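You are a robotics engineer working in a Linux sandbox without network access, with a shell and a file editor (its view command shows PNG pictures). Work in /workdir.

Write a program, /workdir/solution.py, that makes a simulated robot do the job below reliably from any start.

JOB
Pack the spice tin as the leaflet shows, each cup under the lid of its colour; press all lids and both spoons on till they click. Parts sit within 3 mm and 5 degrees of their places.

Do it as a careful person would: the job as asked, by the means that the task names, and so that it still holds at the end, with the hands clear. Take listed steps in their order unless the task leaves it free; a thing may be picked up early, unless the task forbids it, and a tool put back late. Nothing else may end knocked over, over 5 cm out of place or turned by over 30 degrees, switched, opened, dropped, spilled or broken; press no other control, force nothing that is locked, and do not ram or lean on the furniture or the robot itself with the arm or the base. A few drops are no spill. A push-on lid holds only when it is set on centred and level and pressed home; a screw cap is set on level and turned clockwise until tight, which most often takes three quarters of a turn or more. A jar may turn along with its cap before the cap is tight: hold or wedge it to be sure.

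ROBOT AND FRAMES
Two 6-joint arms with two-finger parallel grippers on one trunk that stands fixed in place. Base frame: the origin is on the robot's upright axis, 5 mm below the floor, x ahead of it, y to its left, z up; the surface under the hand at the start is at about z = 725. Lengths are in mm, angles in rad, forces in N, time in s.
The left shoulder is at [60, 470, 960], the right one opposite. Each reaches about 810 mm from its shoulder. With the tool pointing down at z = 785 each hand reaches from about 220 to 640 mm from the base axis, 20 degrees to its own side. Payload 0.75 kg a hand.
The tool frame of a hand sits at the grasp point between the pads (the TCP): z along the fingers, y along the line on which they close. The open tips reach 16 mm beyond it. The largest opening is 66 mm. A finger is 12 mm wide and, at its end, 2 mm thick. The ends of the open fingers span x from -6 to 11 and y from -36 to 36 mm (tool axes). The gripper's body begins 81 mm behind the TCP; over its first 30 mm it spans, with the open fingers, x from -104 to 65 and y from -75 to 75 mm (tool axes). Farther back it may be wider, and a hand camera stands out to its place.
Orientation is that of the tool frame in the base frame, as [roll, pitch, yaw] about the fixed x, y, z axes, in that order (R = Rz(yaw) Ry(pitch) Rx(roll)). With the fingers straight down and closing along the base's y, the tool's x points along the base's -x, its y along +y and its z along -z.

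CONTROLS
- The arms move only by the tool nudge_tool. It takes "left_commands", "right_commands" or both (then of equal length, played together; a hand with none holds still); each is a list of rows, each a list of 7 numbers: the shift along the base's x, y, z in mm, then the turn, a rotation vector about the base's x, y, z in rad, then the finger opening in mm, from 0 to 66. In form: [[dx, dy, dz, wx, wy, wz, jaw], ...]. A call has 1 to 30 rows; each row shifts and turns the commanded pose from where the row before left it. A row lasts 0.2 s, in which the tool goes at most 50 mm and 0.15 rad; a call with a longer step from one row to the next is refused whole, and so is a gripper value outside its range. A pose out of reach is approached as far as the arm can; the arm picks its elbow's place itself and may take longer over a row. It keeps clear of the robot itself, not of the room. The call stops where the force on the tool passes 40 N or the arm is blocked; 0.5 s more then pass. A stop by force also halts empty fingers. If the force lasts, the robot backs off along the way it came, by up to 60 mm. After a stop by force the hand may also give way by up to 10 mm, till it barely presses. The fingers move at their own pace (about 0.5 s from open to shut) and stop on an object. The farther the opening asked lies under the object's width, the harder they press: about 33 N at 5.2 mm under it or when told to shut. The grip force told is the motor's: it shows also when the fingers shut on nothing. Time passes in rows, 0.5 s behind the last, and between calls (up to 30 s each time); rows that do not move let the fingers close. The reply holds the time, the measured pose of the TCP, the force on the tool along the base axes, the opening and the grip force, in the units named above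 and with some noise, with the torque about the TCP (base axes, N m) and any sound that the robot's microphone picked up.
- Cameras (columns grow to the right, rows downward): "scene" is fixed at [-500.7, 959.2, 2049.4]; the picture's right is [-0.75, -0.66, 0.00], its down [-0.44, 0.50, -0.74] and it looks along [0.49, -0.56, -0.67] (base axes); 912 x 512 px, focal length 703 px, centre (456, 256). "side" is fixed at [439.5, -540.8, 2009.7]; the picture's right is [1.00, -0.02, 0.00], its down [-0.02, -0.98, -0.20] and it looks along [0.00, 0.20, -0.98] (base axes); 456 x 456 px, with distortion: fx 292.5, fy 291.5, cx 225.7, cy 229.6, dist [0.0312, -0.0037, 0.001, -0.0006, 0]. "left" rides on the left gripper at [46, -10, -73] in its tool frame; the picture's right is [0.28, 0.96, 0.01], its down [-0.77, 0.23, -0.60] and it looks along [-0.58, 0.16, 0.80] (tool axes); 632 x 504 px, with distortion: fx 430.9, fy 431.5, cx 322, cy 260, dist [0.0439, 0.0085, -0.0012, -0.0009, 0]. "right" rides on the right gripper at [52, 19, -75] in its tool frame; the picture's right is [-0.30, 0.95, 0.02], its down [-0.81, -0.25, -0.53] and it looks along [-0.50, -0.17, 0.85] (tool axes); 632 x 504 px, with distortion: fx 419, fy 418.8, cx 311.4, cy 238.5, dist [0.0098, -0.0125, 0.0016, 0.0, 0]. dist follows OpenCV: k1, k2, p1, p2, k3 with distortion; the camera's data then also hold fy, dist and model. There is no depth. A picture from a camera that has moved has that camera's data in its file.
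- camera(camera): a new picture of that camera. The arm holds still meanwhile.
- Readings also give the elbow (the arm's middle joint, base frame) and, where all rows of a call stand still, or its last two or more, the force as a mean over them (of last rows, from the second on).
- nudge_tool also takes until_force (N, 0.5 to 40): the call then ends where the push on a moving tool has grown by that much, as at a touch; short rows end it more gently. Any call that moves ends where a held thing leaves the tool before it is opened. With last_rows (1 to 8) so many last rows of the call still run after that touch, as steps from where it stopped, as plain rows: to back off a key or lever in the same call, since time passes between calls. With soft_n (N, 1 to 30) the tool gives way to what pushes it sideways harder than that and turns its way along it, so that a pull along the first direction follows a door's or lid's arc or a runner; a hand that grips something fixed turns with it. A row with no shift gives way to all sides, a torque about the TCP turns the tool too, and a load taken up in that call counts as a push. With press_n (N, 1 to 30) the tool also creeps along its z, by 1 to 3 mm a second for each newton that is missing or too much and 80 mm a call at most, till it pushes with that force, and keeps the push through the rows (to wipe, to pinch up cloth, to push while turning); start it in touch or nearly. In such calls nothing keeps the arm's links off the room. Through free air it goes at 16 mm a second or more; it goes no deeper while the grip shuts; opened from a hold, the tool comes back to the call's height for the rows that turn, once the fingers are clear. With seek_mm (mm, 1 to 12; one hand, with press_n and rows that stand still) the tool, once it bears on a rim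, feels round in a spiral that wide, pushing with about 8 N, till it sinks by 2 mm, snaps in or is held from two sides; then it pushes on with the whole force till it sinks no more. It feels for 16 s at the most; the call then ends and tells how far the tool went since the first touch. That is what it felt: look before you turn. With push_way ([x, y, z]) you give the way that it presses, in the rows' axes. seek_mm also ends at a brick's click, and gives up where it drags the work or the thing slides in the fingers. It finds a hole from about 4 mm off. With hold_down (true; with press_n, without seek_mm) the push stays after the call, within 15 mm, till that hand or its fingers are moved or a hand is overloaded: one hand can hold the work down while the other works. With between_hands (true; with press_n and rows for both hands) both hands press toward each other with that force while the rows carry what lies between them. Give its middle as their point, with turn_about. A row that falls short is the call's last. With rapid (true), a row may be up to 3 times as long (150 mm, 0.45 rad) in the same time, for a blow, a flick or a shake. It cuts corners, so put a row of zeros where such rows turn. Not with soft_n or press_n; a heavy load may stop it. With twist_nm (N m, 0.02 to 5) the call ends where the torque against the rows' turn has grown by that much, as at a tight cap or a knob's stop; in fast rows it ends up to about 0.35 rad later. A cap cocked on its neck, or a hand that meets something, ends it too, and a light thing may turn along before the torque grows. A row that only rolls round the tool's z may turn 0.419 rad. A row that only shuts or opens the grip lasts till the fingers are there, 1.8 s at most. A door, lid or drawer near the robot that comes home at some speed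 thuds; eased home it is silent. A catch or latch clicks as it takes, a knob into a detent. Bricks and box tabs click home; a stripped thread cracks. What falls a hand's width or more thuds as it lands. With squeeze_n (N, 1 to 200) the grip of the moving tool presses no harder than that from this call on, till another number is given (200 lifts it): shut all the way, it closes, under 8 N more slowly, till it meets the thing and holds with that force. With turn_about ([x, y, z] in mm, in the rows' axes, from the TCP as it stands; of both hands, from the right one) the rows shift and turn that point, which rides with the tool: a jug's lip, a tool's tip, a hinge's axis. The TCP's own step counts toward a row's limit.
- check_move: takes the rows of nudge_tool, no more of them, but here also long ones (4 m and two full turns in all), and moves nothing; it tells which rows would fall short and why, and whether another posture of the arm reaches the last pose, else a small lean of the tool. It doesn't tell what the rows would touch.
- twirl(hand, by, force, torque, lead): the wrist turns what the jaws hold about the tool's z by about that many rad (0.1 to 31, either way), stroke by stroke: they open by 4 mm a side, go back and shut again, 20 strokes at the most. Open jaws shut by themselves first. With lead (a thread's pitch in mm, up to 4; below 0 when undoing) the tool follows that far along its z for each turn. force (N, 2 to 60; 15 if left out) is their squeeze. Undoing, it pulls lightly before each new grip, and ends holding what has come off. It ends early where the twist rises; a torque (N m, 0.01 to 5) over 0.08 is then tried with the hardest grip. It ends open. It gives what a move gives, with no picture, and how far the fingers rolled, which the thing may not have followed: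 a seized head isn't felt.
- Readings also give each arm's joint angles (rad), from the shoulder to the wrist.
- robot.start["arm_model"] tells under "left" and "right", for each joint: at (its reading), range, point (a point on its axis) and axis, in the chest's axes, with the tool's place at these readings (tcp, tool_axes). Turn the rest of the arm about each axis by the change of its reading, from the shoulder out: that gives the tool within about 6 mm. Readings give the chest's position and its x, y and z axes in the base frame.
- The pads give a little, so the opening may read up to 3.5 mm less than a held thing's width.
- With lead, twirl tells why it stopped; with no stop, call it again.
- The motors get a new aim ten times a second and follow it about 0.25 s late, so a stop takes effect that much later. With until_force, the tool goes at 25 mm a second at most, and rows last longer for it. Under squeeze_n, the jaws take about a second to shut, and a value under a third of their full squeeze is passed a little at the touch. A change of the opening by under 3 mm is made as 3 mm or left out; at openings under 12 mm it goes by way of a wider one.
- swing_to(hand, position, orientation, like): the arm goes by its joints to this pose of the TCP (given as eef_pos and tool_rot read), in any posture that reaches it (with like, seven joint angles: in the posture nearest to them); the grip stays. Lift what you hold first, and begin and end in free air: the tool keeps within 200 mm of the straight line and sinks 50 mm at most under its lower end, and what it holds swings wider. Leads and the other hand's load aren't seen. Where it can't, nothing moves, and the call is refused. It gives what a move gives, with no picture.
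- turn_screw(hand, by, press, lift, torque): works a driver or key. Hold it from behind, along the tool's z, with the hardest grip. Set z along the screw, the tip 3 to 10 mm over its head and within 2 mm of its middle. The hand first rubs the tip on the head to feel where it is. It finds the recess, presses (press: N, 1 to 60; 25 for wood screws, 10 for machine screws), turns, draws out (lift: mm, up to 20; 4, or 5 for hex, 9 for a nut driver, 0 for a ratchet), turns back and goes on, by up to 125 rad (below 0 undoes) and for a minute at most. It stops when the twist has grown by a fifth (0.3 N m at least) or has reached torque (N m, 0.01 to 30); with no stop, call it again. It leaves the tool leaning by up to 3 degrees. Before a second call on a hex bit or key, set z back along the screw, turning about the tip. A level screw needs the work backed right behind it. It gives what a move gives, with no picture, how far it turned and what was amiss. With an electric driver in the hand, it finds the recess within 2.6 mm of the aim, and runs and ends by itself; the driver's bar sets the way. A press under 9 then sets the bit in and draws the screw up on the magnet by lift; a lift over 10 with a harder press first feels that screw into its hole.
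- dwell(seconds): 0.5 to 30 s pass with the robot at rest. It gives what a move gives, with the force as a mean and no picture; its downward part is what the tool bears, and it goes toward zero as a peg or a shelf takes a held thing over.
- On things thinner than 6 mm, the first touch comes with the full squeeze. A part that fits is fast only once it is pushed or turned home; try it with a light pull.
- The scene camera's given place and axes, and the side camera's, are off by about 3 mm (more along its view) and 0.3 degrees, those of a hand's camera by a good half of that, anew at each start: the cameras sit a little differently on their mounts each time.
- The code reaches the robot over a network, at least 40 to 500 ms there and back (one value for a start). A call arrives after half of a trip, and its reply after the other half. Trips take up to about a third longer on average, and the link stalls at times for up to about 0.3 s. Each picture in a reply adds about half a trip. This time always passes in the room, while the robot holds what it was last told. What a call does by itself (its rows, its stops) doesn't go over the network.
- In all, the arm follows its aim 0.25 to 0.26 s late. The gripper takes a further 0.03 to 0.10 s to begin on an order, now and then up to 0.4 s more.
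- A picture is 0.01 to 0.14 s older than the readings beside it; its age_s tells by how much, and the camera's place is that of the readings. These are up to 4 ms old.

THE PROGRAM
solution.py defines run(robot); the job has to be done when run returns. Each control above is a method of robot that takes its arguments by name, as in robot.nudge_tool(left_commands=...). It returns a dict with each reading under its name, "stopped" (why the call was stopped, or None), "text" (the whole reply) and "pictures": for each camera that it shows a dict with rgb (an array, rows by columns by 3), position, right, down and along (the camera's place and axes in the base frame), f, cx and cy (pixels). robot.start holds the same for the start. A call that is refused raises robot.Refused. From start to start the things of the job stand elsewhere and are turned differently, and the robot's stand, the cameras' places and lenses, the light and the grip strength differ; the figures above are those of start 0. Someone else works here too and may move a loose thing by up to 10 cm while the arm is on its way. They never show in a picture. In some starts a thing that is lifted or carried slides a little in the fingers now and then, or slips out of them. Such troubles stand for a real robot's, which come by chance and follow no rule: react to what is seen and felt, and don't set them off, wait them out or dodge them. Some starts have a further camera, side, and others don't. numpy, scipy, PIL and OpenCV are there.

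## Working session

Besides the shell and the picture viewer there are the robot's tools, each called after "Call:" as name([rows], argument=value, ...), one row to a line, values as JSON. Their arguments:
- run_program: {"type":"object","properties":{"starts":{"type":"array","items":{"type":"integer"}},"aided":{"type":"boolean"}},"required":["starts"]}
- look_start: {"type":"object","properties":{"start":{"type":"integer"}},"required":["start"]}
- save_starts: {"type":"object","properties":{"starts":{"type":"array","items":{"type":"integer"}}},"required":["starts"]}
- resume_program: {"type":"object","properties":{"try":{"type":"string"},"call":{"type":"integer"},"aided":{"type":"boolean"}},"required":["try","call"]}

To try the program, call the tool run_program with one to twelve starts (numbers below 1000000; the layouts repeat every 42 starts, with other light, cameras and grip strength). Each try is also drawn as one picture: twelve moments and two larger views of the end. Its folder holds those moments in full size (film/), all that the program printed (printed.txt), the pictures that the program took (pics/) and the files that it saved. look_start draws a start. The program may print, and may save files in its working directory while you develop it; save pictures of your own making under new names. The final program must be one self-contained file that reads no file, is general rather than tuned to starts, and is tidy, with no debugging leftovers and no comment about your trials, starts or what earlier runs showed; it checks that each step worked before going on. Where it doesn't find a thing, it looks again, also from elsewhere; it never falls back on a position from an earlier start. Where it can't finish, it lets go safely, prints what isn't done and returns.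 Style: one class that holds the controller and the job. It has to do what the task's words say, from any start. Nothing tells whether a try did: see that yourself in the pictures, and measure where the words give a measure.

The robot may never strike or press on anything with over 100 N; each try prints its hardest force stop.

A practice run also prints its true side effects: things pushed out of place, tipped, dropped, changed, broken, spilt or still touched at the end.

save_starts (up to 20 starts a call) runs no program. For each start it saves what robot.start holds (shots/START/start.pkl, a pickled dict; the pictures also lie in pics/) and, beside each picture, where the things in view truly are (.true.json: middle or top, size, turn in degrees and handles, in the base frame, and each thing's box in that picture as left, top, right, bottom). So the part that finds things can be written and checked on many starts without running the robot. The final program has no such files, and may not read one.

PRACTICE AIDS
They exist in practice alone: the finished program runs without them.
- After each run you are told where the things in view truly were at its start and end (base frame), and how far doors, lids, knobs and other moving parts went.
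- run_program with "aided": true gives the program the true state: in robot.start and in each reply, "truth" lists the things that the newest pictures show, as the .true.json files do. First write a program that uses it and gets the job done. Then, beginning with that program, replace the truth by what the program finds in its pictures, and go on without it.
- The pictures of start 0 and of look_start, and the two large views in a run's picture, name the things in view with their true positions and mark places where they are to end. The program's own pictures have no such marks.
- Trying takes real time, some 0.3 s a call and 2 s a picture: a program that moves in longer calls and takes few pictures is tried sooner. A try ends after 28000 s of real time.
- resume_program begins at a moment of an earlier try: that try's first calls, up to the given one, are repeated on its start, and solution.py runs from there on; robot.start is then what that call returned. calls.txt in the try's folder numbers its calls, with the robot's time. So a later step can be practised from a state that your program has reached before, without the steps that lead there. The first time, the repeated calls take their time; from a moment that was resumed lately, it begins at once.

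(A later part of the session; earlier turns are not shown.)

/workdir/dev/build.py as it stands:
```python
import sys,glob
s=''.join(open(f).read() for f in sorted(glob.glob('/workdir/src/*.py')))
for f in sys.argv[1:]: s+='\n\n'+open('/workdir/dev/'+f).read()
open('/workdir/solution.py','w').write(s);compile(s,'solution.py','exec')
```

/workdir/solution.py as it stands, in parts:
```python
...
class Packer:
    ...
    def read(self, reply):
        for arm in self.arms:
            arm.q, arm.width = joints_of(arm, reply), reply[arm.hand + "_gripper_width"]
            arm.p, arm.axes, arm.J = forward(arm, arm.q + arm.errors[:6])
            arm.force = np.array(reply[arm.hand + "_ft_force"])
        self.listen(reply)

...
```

```bash
cd /workdir && cp -r src dev/src_v8 && python dev/build.py && wc -l solution.py && python -m pyflakes solution.py 2>&1 | head; python -c "import ast;ast.parse(open('solution.py').read())"; grep -n -i -E "truth|open\(|imwrite|save|debug|start [0-9]|pickle" solution.py | head -20
```

```text
1692 solution.py
python3.13: No module named pyflakes
```

```bash
cd /workdir && sed -n 1,560p solution.py
```

```text
"""Packs the spice tin with two soft arms that are guided by their hand cameras."""
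from itertools import product

import cv2
import numpy as np
from scipy import sparse
from scipy.optimize import linear_sum_assignment
from scipy.sparse.csgraph import connected_components
from scipy.spatial import ConvexHull, cKDTree
from scipy.spatial.transform import Rotation

HANDS = ("right", "left")
JOINTS = [0, 1, 3, 4, 5, 6]  # the readings list a seventh joint that cannot move
UP = np.array([0.0, 0.0, 1.0])
OPEN = 66.0
REACH = 590.0  # of the wrist from the shoulder
EASY_REACH = 570.0  # beyond this, the joints' friction reads as nearly enough force to stop the arm
HIGH = 1085.0  # a tool at this height clears everything on the table
STAND = (182.0, 815.0, 28.0)  # the robot's own plate: its front edge, middle height and half thickness
DETOUR = 4.0  # what setting a part down on its way costs, in the planner's measure of awkwardness
REDRAW = 8.0  # what drawing the tin along costs once there are cups in it
SHIFT = 90.0  # the farthest that the tin is drawn at a time
AWKWARD = 12.0  # before a carry that costs more, the tin is drawn to a handier place
HOPELESS = 150.0  # a carry that costs more is not tried
STIFFNESS = 1000.0 * np.array([200, 265, 400, 150, 100, 100])  # of the joints, in N mm a radian
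PLAY = np.array([1.5, 0.8, 0.8, 3.0, 0.8, 3.0]) / 1000  # how far each joint moves till its friction has built up
BENDS = np.array([0, 1, 1, 0, 1, 0])  # the joints that bear the arm's weight
STEERS = np.array([1, 0, 0, 0, 1, 0])  # the joints that give way most readily to a level push
TIP = np.array([3.0, 0.0, 16.5])  # the point between the fingertips, in tool axes
# Sections of a finger: z, its edges in x, and its faces in y from half the opening.
FINGER = np.array([[16.5, -2.0, 8.0, 0.15, 2.3], [-38.5, -21.5, 19.3, 5.5, 25.5],
                   [-49.0, -25.5, 30.0, 6.5, 27.5], [-61.0, -29.0, 30.0, 7.0, 28.0]])


class Record:
    """A bundle of named values."""

    def __init__(self, **values):
        self.__dict__.update(values)

    def but(self, **changes):
        return Record(**{**vars(self), **changes})


def cheapest(choices):
    return min(choices, key=lambda choice: choice.cost)


# ---------------------------------------------------------------- geometry

def turn(vector):
    """Rotation matrix of a rotation vector."""
    return cv2.Rodrigues(np.asarray(vector, float))[0]


def turn_of(matrix):
    """Rotation vector of a rotation matrix."""
    return Rotation.from_matrix(matrix).as_rotvec()


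def norm(a):
    return np.linalg.norm(a, axis=-1)


def unit(a):
    return a / norm(a)[..., None]


def excess(vector, limit):
    """What a vector has beyond a given length."""
    return vector * (1 - limit / max(norm(vector), limit))


def wrap(angle):
    return (angle + np.pi) % (2 * np.pi) - np.pi


def way(angle):
    """Level unit vectors for headings."""
    return np.stack([np.cos(angle), np.sin(angle), np.zeros(np.shape(angle))], -1)


def heading_of(vector):
    return np.arctan2(vector[..., 1], vector[..., 0])


def tool_axes(heading, lean):
    """Fingers down with their tips swung by lean toward heading; they close level, across it."""
    return turn(UP * heading) @ turn([0, -lean, 0]) @ np.diag([-1.0, 1.0, -1.0])


def forward(arm, q):
    """Tool place, tool axes and Jacobian at the joint angles q."""
    R, t = np.eye(3), np.zeros(3)
    axes, points = np.empty((6, 3)), np.empty((6, 3))
    for i, (axis, point, angle) in enumerate(zip(arm.hinges, arm.points, q - arm.q0)):
        axes[i], points[i] = R @ axis, R @ point + t
        R = R @ turn(axis * angle)
        t = points[i] - R @ point
    p = R @ arm.p0 + t
    return p, R @ arm.R0, np.vstack([np.cross(axes, p - points).T, axes.T])


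def inverse(arm, p, R, seed, any_heading=False):
    """Joint angles near the seed that come closest to the tool pose."""
    q, weight = seed.copy(), np.array([1, 1, 1, 300, 300, 0.0 if any_heading else 150.0])
    for _ in range(80):
        at, axes, J = forward(arm, q)
        rest = R @ axes.T
        miss = np.r_[p - at, rest[2, 1], -rest[2, 0], np.arctan2(rest[1, 0] - rest[0, 1], rest[0, 0] + rest[1, 1])]
        J = J * weight[:, None]
        step = np.linalg.solve(J.T @ J + 30 * np.eye(6), J.T @ (miss * weight) + 5 * (seed - q))
        q = np.clip(q + step / max(1, np.abs(step).max() / 0.25), *arm.limits)
        if norm(step) < 1e-4:
            break
    return q


def posture(arm, p, R):
    """Rough joint angles for a tool pose, with the elbow up and the forearm unrolled."""
    wrist = p - arm.tool_length * R[:, 2] - arm.shoulder
    heading, rise = heading_of(wrist), np.arcsin(wrist[2] / norm(wrist))
    bend = np.arccos(min(norm(wrist) / arm.span, 0.99))
    dip = np.arctan2(-R[2, 2], R[:, 2] @ way(heading))
    return np.array([arm.side * heading, np.pi / 2 - bend - rise - arm.straight, arm.straight + 2 * bend, 0,
                     dip - bend + rise, arm.side * wrap(heading + np.pi / 2 - heading_of(R[:, 1]))])


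def bearing(arm, place):
    return heading_of(place - arm.shoulder)


def stretch(arm, p, R):
    """How far the wrist lies from the shoulder at a tool pose."""
    return norm(p - arm.tool_length * R[..., 2] - arm.shoulder)


def in_reach(arm, p, R, reach=EASY_REACH):
    """A tool place, drawn toward the shoulder as far as the arm needs."""
    for _ in range(200):
        if stretch(arm, p, R) > reach:
            p = p - 2 * way(bearing(arm, p))
    return p


def holds(arm):
    """Whether a load still keeps the fingers from where they were sent."""
    return arm.load is not None and arm.width - arm.jaw > 2.5


def held_up(arm, shortfall):
    """Whether more than its joints' friction has kept an arm so far above where it was sent."""
    return shortfall > (3.5 if arm.force[2] > 6 else 5.5)


def load_place(arm):
    return arm.p + arm.axes @ arm.hold


def gaze(arm, spot, height, swing, lean):
    """A tool pose at a given height whose camera has the spot in sight, beside the fingers."""
    axes = tool_axes(bearing(arm, spot) + swing * arm.side, lean)
    ray, eye = axes @ arm.eye_axes @ [0, -0.2, 1], axes @ arm.eye
    place = spot + ray * (height + eye[2] - spot[2]) / ray[2] - eye
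    place[0] = max(place[0], 260)
    return in_reach(arm, place, axes), axes


def lead(arm, q, sense):
    """How far each joint's aim lies ahead of the joint while it moves in the given sense."""
    lever = np.abs(forward(arm, q)[2][2]) / 500
    friction = np.array([0.0025, 0.004 + 0.015 * lever[1], 0.004, 0.002, 0.003, 0.0015])
    return sense * friction - lever * [0, 0.024, 0.011, 0, 0, 0]


def arm_of(start, hand):
    """The record of one arm: its model, its calibration and what it was last told."""
    model, chest = start["arm_model"][hand], np.array(start["chest position"])
    axes = np.array(model["axis"])[JOINTS]
    arm = Record(hand=hand, q0=np.array(model["at"])[JOINTS], hinges=axes / norm(axes)[:, None],
                 points=np.array(model["point"])[JOINTS] + chest, p0=np.array(model["tcp"]) + chest,
                 R0=turn(turn_of(np.array(model["tool_axes"]).T)),
                 limits=np.array(model["range"])[JOINTS].T + [[0.02], [-0.02]])
    arm.shoulder, elbow, wrist = arm.points[[1, 2, 4]]
    arm.side = -np.sign(arm.shoulder[1])  # the left arm mirrors the right one
    upper, fore = elbow - arm.shoulder, wrist - elbow
    arm.straight = arm.q0[2] - np.arccos(upper @ fore / norm(upper) / norm(fore))
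    arm.limits[0, 2] = arm.straight + 0.25
    arm.span, arm.tool_length = norm(upper) + norm(fore), norm(arm.p0 - wrist)
    place, lens = camera_pose(start["pictures"][hand])
    arm.eye, arm.eye_axes = arm.R0.T @ (place - arm.p0), arm.R0.T @ lens
    arm.errors = np.zeros(12)  # joint zeros, then the camera's shift and turn on its bracket
    arm.q, arm.aim, arm.sense = arm.q0.copy(), arm.q0.copy(), np.zeros(6)
    arm.spare, arm.doubt = np.zeros(6), 3.0  # the lead that the model misses, and how little that is known
    arm.jaw, arm.width, arm.load, arm.parked = OPEN, OPEN, None, False
    return arm


def joints_of(arm, reply):
    """The joint readings, sharpened by the finer reading of the tool's place."""
    q = np.array(reply[arm.hand + "_joint angles"])[JOINTS]
    p, R, J = forward(arm, q)
    read = Rotation.from_euler("xyz", reply[arm.hand + "_tool_rot"]).as_matrix()
    weight = np.repeat([1 / 0.1, 1 / 0.0006], 3)
    miss, J = np.r_[reply[arm.hand + "_eef_pos"] - p, turn_of(read @ R.T)] * weight, J * weight[:, None]
    return q + np.linalg.solve(J.T @ J + np.eye(6) / 0.0006 ** 2, J.T @ miss)


# ---------------------------------------------------------------- cameras

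def camera_pose(picture):
    axes = np.c_[picture["right"], picture["down"], picture["along"]]
    return np.array(picture["position"], float), turn(turn_of(axes))


def view_of(picture, arm):
    """A hand's picture, freed of distortion, with the joint angles at which it was taken."""
    f, rgb = picture["f"], np.ascontiguousarray(picture["rgb"])
    K = np.array([[f, 0, picture["cx"]], [0, picture.get("fy", f), picture["cy"]], [0, 0, 1]], float)
    maps = cv2.initUndistortRectifyMap(K, np.array(picture.get("dist", np.zeros(5)), float), None, K,
                                       rgb.shape[1::-1], cv2.CV_32FC1)
    inside = np.pad(np.ones(np.subtract(rgb.shape[:2], 6), np.uint8), 3)
    view = Record(rgb=cv2.remap(rgb, *maps, cv2.INTER_CUBIC, borderMode=cv2.BORDER_REPLICATE).astype(np.float32),
                  clear=cv2.remap(inside, *maps, cv2.INTER_NEAREST) & inside,
                  K=K, arm=arm, slop=np.zeros(6), q=arm.q.copy(), width=arm.width)
    place, lens = camera_pose(picture)
    p, R, J = forward(arm, view.q)
    axes = lens @ arm.eye_axes.T
    weight = np.repeat([1 / 0.1, 1 / 0.0004], 3)
    miss, J = np.r_[place - axes @ arm.eye - p, turn_of(axes @ R.T)] * weight, J * weight[:, None]
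    view.q += np.linalg.solve(J.T @ J + np.eye(6) / 0.001 ** 2, J.T @ miss)
    pose_view(view)
    return view


def pose_view(view):
    """Puts the tool and the camera of a view where the calibration says that they were."""
    arm = view.arm
    p, axes, view.J = forward(arm, view.q + arm.errors[:6])
    view.p, view.axes = p + view.slop[:3], turn(view.slop[3:]) @ axes
    eye, lens = bracket(arm)
    view.C, view.R = view.p + view.axes @ eye, view.axes @ lens


def bracket(arm):
    """The calibrated place and axes of a hand's camera in its tool frame."""
    twist = turn(arm.errors[9:])
    return twist @ arm.eye + arm.errors[6:9], twist @ arm.eye_axes


def project(view, points):
    local = (points - view.C) @ view.R @ view.K.T
    return np.clip(local[..., :2] / np.maximum(local[..., 2:], 1.0), -20000, 20000)


def hide(view, corners, margin):
    """Marks what a convex body covers in a view as not to be looked at."""
    hull = cv2.convexHull(project(view, corners).round().astype(np.int32))
    cv2.fillConvexPoly(view.clear, hull, 0)
    cv2.polylines(view.clear, [hull], True, 0, 2 * margin + 1)


def finger_corners(opening):
    """Corners by finger, section and corner, in tool axes."""
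    return np.array([[[(x, side * (y + opening / 2), cut[0]) for x in cut[1:3] for y in cut[3:]]
                      for cut in FINGER] for side in (-1, 1)])


def hand_points(opening):
    """Points on the fingers and on the gripper's body, in tool axes."""
    corners = finger_corners(opening)
    corners = np.concatenate([corners, corners[:, :, 1::2].mean(2, keepdims=True)], 2)
    shares = np.linspace(0, 1, 14)[:, None, None, None] ** 1.3
    fingers = corners[:, 0] + shares * (corners[:, 1] - corners[:, 0])
    body = [(x, y * half, z) for x, half, z in ((70, 38, -55), (38, 80, -65), (0, 80, -65), (-38, 80, -65), (-108, 40, -70))
            for y in (-1, -0.5, 0, 0.5, 1)]
    return np.vstack([fingers.reshape(-1, 3), corners[:, 2:].reshape(-1, 3), body])


def hide_fingers(view, margin):
    for finger in finger_corners(view.width) @ view.axes.T + view.p:
        for i in range(len(finger) - 1):
            hide(view, np.vstack(finger[i:i + 2]), margin)


def sample(view, pixels):
    """Colours at a grid of pixels, and which of them are in sight."""
    pixels = pixels.astype(np.float32)
    return (cv2.remap(view.rgb, pixels, None, cv2.INTER_LINEAR, borderMode=cv2.BORDER_REPLICATE),
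            cv2.remap(view.clear, pixels, None, cv2.INTER_NEAREST) > 0)


# ---------------------------------------------------------------- calibration

def find_features(view):
    sift = cv2.SIFT_create(1200, contrastThreshold=0.012, enable_precise_upscale=True)
    spots, looks = sift.detectAndCompute(view.rgb.mean(2).astype(np.uint8), view.clear)
    small = [i for i, spot in enumerate(spots) if spot.size < 10]
    view.spots, view.looks, view.matches = np.zeros((0, 2)), np.zeros((0, 128), np.float32), {}
    if small:
        view.spots = (np.array([spots[i].pt for i in small]) - view.K[:2, 2]) / np.diag(view.K)[:2]
        view.looks = np.sqrt(looks[small] / np.maximum(looks[small].sum(1, keepdims=True), 1))


def match_features(a, b):
    """Pairs of indices of the features that two views have in common."""
    nothing = np.zeros((0, 2), int)
    if min(len(a.spots), len(b.spots)) < 15:
        return nothing
    alike, each = a.looks @ b.looks.T, np.arange(len(a.spots))
    best = np.argpartition(-alike, 1, axis=1)[:, :2]
    apart = np.sqrt(np.maximum(2 - 2 * alike[each[:, None], best], 0))
    pairs = np.c_[each, best[:, 0]][(apart[:, 0] < 0.78 * apart[:, 1]) & (alike.argmax(0)[best[:, 0]] == each)]
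    if len(pairs) < 15:
        return nothing
    fits = cv2.findEssentialMat(a.spots[pairs[:, 0]], b.spots[pairs[:, 1]], np.eye(3), cv2.RANSAC, 0.99, 0.003)[1]
    return pairs[fits[:, 0] > 0] if fits is not None and fits.sum() >= 12 else nothing


def feature_tracks(views):
    """For each sighting of a shared feature: its view, its feature and its place in the view."""
    for view in views:
        if not hasattr(view, "spots"):
            find_features(view)
    first = np.cumsum([0] + [len(view.spots) for view in views])
    links = []
    for i, view in enumerate(views):
        for j in range(i):
            if j not in view.matches:
                view.matches[j] = match_features(view, views[j])
            links.append(view.matches[j] + [first[i], first[j]])
    links = np.vstack(links)
    graph = sparse.coo_matrix((np.ones(len(links)), links.T), shape=(first[-1], first[-1]))
    track = connected_components(graph, directed=False)[1]
    shared = np.bincount(track)[track] >= 2
    return (np.repeat(np.arange(len(views)), np.diff(first))[shared],
            np.unique(track[shared], return_inverse=True)[1], np.vstack([v.spots for v in views])[shared])


def block_rows(blocks, columns, count):
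    """A sparse matrix with one block in each row of blocks."""
    n, height, width = blocks.shape
    return sparse.bsr_matrix((blocks, columns, np.arange(n + 1)), shape=(n * height, count * width)).tocsr()


def calibrate(arms, views):
    """Fits the joints' zeros and the cameras' brackets to the views. Returns the points seen."""
    seen_in, track, spots = feature_tracks(views)
    count, size = track.max() + 1, 12 * len(arms)
    prior = np.r_[np.tile(np.repeat([0.008, 0.04, 1.7, 0.003], 3), len(arms)),
                  np.tile(np.repeat([0.15, 0.0005], 3), len(views))] ** -2.0
    trust = np.ones(len(track))
    for pixels in (60, 40, 25, 15, 10, 6, 4, 2.5, 1.5, 1, 0.8, 0.7, 0.6, 0.6, 0.6, 0.6):
        C, R = np.array([v.C for v in views])[seen_in], np.array([v.R for v in views])[seen_in]
        rays = unit(np.einsum("nij,nj->ni", R, np.c_[spots, np.ones(len(spots))]))
        across = (np.eye(3) - rays[:, :, None] * rays[:, None]) * (trust[:, None, None] + 1e-6)
        normal, pull = np.tile(1e-12 * np.eye(3), (count, 1, 1)), np.zeros((count, 3, 1))
        np.add.at(normal, track, across)
        np.add.at(pull, track, across @ C[:, :, None])
        points = np.linalg.solve(normal, pull)[:, :, 0]
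        reach = points[track] - C
        local = np.einsum("ni,nij->nj", reach, R)
        depth = np.clip(local[:, 2], 50, 900)
        miss = 400 * (spots - local[:, :2] / depth[:, None])
        trust = (300 / depth) ** 2 / (1 + (norm(miss) / pixels) ** 2) ** 2
        weight = (depth == local[:, 2]) / (1 + (norm(miss) / pixels) ** 2) / max(0.3, pixels / 10)
        slope = np.zeros((len(track), 2, 3))
        slope[:, 0, 0] = slope[:, 1, 1] = 1
        slope[:, :, 2] = -local[:, :2] / depth[:, None]
        slope = (400 * weight / depth)[:, None, None] * slope @ R.transpose(0, 2, 1)
        by_view = block_rows(np.concatenate([-slope, np.cross(slope, reach[:, None])], 2), seen_in, len(views))
        by_point = block_rows(slope, track, count)
        firm = np.tile(1e-9 * np.eye(3), (count, 1, 1))
        np.add.at(firm, track, slope.transpose(0, 2, 1) @ slope)
        spread = np.linalg.inv(firm)
        tie = by_view.T @ by_point
        lean_on, rest = tie @ block_rows(spread, np.arange(count), count), (miss * weight[:, None]).ravel()
        chain = np.zeros((6 * len(views), len(prior)))
        for i, view in enumerate(views):
            carry, at = np.eye(6), 12 * HANDS.index(view.arm.hand)
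            carry[:3, 3:] = np.cross(np.eye(3), view.C - view.p).T
            chain[6 * i:6 * i + 6, at:at + 12] = carry @ np.c_[view.J, np.kron(np.eye(2), view.axes)]
            chain[6 * i:6 * i + 6, size + 6 * i:size + 6 * i + 6] = carry
        state = np.concatenate([arm.errors for arm in arms] + [view.slop for view in views])
        state += np.linalg.solve(chain.T @ (by_view.T @ by_view - lean_on @ tie.T).toarray() @ chain + np.diag(prior),
                                 chain.T @ (by_view.T @ rest - lean_on @ (by_point.T @ rest)) - prior * state)
        for arm, errors in zip(arms, state[:size].reshape(-1, 12)):
            arm.errors = errors
        for view, slop in zip(views, state[size:].reshape(-1, 6)):
            view.slop = slop
            pose_view(view)
    sure = (np.bincount(track, norm(miss) < 1) >= 3) & (np.trace(spread, axis1=1, axis2=2) < 4 ** 2)
    return points[sure]


# ---------------------------------------------------------------- outlines
# An outline has one row for each point of an edge: place, tangent, and the depth of the side below it.
# Where that side faces the camera, its lower edge is the one that stands out.

def ring(radius, height, side=0.0, x=0.0):
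    angles = np.linspace(0, 2 * np.pi, int(14 * np.sqrt(radius)), endpoint=False)
    return np.c_[radius * way(angles) + [x, 0, height], way(angles + np.pi / 2), np.full(len(angles), side)]


def line(a, b, side=0.0, pitch=2.0):
    a, along = np.array(a, float), np.subtract(b, a)
    count = max(1, int(norm(along) / pitch))
    shares = (np.arange(count)[:, None] + 0.5) / count
    return np.c_[a + shares * along, np.tile(np.r_[along / norm(along), side], (count, 1))]


def box(x0, x1, y0, y1, height, side=0.0, pitch=2.0):
    corners = [(x0, y0, height), (x1, y0, height), (x1, y1, height), (x0, y1, height)]
    return np.vstack([line(corners[i - 1], corners[i], side, pitch) for i in range(4)])


def edge_profiles(view, outline, thing, reach, tin):
    """Edge strength across a thing's outline, and how its points move with the thing's pose and size."""
    offsets, tangents = thing.size * outline[:, :3] @ thing.axes.T, outline[:, 3:6] @ thing.axes.T
    facing = (np.cross(tangents, thing.axes[:, 2]) * (view.C - thing.at - offsets)).sum(1) > 0
    offsets = offsets - np.outer(facing * outline[:, 6] * thing.size, thing.axes[:, 2])
    points = thing.at + offsets
    across = unit(np.cross(points - view.C, tangents))
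    pixels = project(view, points)
    normal = (project(view, points + 0.1 * tangents) - pixels) @ [[0, 1], [-1, 0]]
    normal /= norm(normal)[:, None] + 1e-9
    across *= ((project(view, points + 0.1 * across) - pixels) * normal).sum(1, keepdims=True) / 0.1
    colours, seen = sample(view, pixels[:, None] + np.arange(-2 * reach, 2 * reach + 1)[:, None] / 2 * normal[:, None])
    strength = norm(cv2.filter2D(colours, -1, np.array([[-1, -2, -2, 0, 2, 2, 1]]) / 9)) * seen
    use = seen[:, 2 * reach]
    if tin is not None:
        depth = tin.at[2] + TIN.height * tin.size - points[:, 2]
        at_rim = points + (depth / (view.C[2] - points[:, 2]))[:, None] * (view.C - points)
        through_mouth, within = (norm((place - tin.at)[..., :2]) < BORE * tin.size - 0.5 for place in (at_rim, thing.at))
        use &= (depth < 4) | (through_mouth == within)
    slope = np.c_[across, np.cross(offsets, across), (across * offsets).sum(1)]
    return strength[use], slope[use]


def fit(views, thing, slack, outline=None, tin=None):
    """Moves a thing onto its edges in the views. slack: how far its place, turn and size may be off.

    Returns the share of its visible outline that lies on edges, and how many outlines' worth was visible.
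    """
    outline = thing.kind.outline if outline is None else outline
    slack, state, random = np.array(slack, float), np.zeros(7), np.random.default_rng(0)
    at, axes, size, reach = thing.at, thing.axes, thing.size, 24
    steps = np.arange(-2 * reach, 2 * reach + 1) / 2
    for spread, blur in ((1.0, 2.0), (0.45, 1.2), (0.2, 0.7), (0, 1.5), (0, 1.0), (0, 0.7), (0, 0.6)):
        strength, slope = map(np.vstack, zip(*[edge_profiles(view, outline, thing, reach, tin) for view in views]))
        if len(slope) < 12:
            return 0.0, 0.0
        each, slope = np.arange(len(slope)), slope * slack
        stands_out = strength / (cv2.blur(strength, (19, 1)) + 2.0)
        if spread:
            tries = np.vstack([np.zeros(7), spread * random.normal(size=(1200, 7))])
            index = np.clip(2 * (tries @ slope.T + reach) + 0.5, 0, 4 * reach).astype(int)
            score = cv2.GaussianBlur(stands_out, (0, 1), 2 * blur)[each, index].mean(1)
            state += tries[np.argmax(score - 0.004 * ((state + tries) ** 2).sum(1))]
        else:
            below, above = np.roll(strength, 1, 1), np.roll(strength, -1, 1)
            peaks = stands_out * (strength > below) * (strength >= above)
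            best = np.argmax(peaks * np.exp(-0.5 * (steps / 1.5 / blur) ** 2), 1)
            miss = steps[best] + (0.25 * (above - below) / (np.abs(2 * strength - below - above) + 1e-6))[each, best]
            weight = np.minimum(peaks[each, best], 1.5) ** 2 / (1 + (miss / blur) ** 2) ** 2 / 2
            state += np.linalg.solve(slope.T * weight @ slope + np.eye(7), slope.T @ (weight * miss) - state)
        change = state * slack
        thing.at, thing.axes, thing.size = at + change[:3], turn(change[3:6]) @ axes, size * (1 + change[6])
    return np.mean((np.abs(miss) < 1) & (peaks[each, best] > 0.9)), len(slope) / len(outline)


def fit_tilted(views, guess, seen_in, tin):
    """The best fit, with free height and tilt, for a guess that was made in one view."""
    ray = (seen_in.C - guess.at) / (seen_in.C - guess.at)[2]
    trials = [guess.but(at=guess.at + rise * ray) for rise in (-8, 0, 8, 16)]
    for trial in trials:
        for share in (1, 0.4):
            slack = share * np.array([2.5, 2.5, 3, 5 / guess.kind.radius, 5 / guess.kind.radius, 0.05, 0])
            trial.support, trial.seen = fit(views, trial, slack, tin=tin)
    return max(trials, key=lambda trial: trial.support)


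def from_above(views, middle, half, step, heading=0.0):
    """Each view's colours and weights on a level grid whose columns run toward heading."""
    count = 2 * int(half / step) + 1
    span = step * np.c_[way(heading), way(heading + np.pi / 2)]
    corner, cells = middle - span.sum(1) * (count // 2), np.arange(count, dtype=np.float32)
    for view in views:
        H, flags = view.K @ view.R.T @ np.c_[span, corner - view.C], cv2.WARP_INVERSE_MAP
        seen = cv2.warpPerspective(view.clear, H, (count, count), flags=flags | cv2.INTER_NEAREST)
        seen = cv2.erode(seen, np.ones((3, 3))) * (H[2, 0] * cells + H[2, 1] * cells[:, None] + H[2, 2] > 0)
        if seen.any():
            u, v, height = np.r_[(view.C - corner) @ span / step, view.C[2] - middle[2]].astype(np.float32)
            apart = (cells * step - u) ** 2 + (cells[:, None] * step - v) ** 2 + height ** 2
            yield (cv2.warpPerspective(view.rgb, H, (count, count), flags=flags | cv2.INTER_LINEAR),
                   seen * (height ** 2 / apart) ** 2 * 300 / height)


def edge_layers(colours, weight):
    """The edges in a picture, with their doubled angles as two layers; a third tells what is in sight."""
    gx, gy = (cv2.Sobel(colours, -1, *order, scale=1 / 8) for order in ((1, 0), (0, 1)))
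    xx, yy, xy = (cv2.transform(a * b, np.ones((1, 3))) for a, b in ((gx, gx), (gy, gy), (gx, gy)))
    share = weight / (xx + yy + 0.5 * cv2.blur(xx + yy, (5, 5)) + 9)
    return cv2.merge([(xx - yy) * share, 2 * xy * share, weight])


def edge_field(views, middle, half, step, heading=0.0):
    """The edge layers of all views on a level grid."""
    total = np.zeros((2 * int(half / step) + 1,) * 2 + (3,), np.float32)
    for colours, weight in from_above(views, middle, half, step, heading):
        total += edge_layers(colours, weight)
    return total / (total[..., 2:] + 0.02)


def scan(field, outline, step, headings=(0.0,)):
    """For each cell of a field, how well an outline fits there, and at which heading."""
    best, which, half = np.full(field.shape[:2], -1.0), np.zeros(field.shape[:2]), int(norm(outline[:, :2]).max() / step) + 2
    for heading in headings:
        kernel, angles = np.zeros((2 * half + 1, 2 * half + 1, 3), np.float32), 2 * (heading_of(outline[:, 3:]) + heading)
        column, row, _ = (outline[:, :3] @ turn(UP * heading).T / step + half).round().astype(int).T
        np.add.at(kernel, (row, column), np.c_[-np.cos(angles), -np.sin(angles), np.ones(len(angles))] / len(angles))
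        a, b, seen = (cv2.filter2D(field[..., i], -1, kernel[..., i], borderType=cv2.BORDER_CONSTANT) for i in range(3))
        score = (a + b) / np.sqrt(np.maximum(seen, 0.3))
        which[score > best] = heading
        best = np.maximum(best, score)
    return best, which


def detect(views, kind, size, middle, half, count=1):
    """The likeliest places for things of a kind that stand at the height of middle, best first."""
    step, top, found = kind.step, middle + UP * kind.mark[0, 2] * size, []
    score, heading = scan(edge_field(views, top, half + kind.radius, step), kind.mark * size, step, kind.headings)
    cells = (np.arange(len(score)) - len(score) // 2) * step
    score[np.hypot(cells, cells[:, None]) > half] = -1
    for _ in range(count):
        row, column = np.unravel_index(score.argmax(), score.shape)
        found.append(Record(kind=kind, size=size, at=middle + [cells[column], cells[row], 0],
                            axes=turn(UP * heading[row, column]), score=score[row, column]))
        score[np.hypot(cells - cells[column], cells[:, None] - cells[row]) < 1.35 * kind.radius] = -1
    return [thing for thing in found if thing.score > 0.1]


def edge_map(view, reach):
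    """For each pixel of a view and each of 16 directions, the strongest edge within reach."""
    layers = edge_layers(view.rgb, view.clear.astype(np.float32))
    edges = cv2.dilate(-layers @ way(np.arange(16) * np.pi / 8).T.astype(np.float32), np.ones((2 * reach + 1,) * 2))
    edges[view.clear == 0] = 0.25
    return cv2.GaussianBlur(edges, (0, 0), 0.4 + 0.4 * reach)


def drum_scores(views, maps, outline, middles, axes):
    """How well cylinders with these middles and axes lie on edges. The outline's x and z face each view's camera."""
    scores = []
    for view, edges in zip(views, maps):
        ends = axes * np.sign((axes * (view.C - middles)).sum(1))[:, None]
        sides = unit(np.cross(ends, view.C - middles))
        frames = np.stack([np.cross(sides, ends), sides, ends], 1)
        points = middles[:, None] + outline[:, :3] @ frames
        pixels = project(view, points)
        directions = 16 / np.pi * heading_of(project(view, points + outline[:, 3:6] @ frames) - pixels)
```

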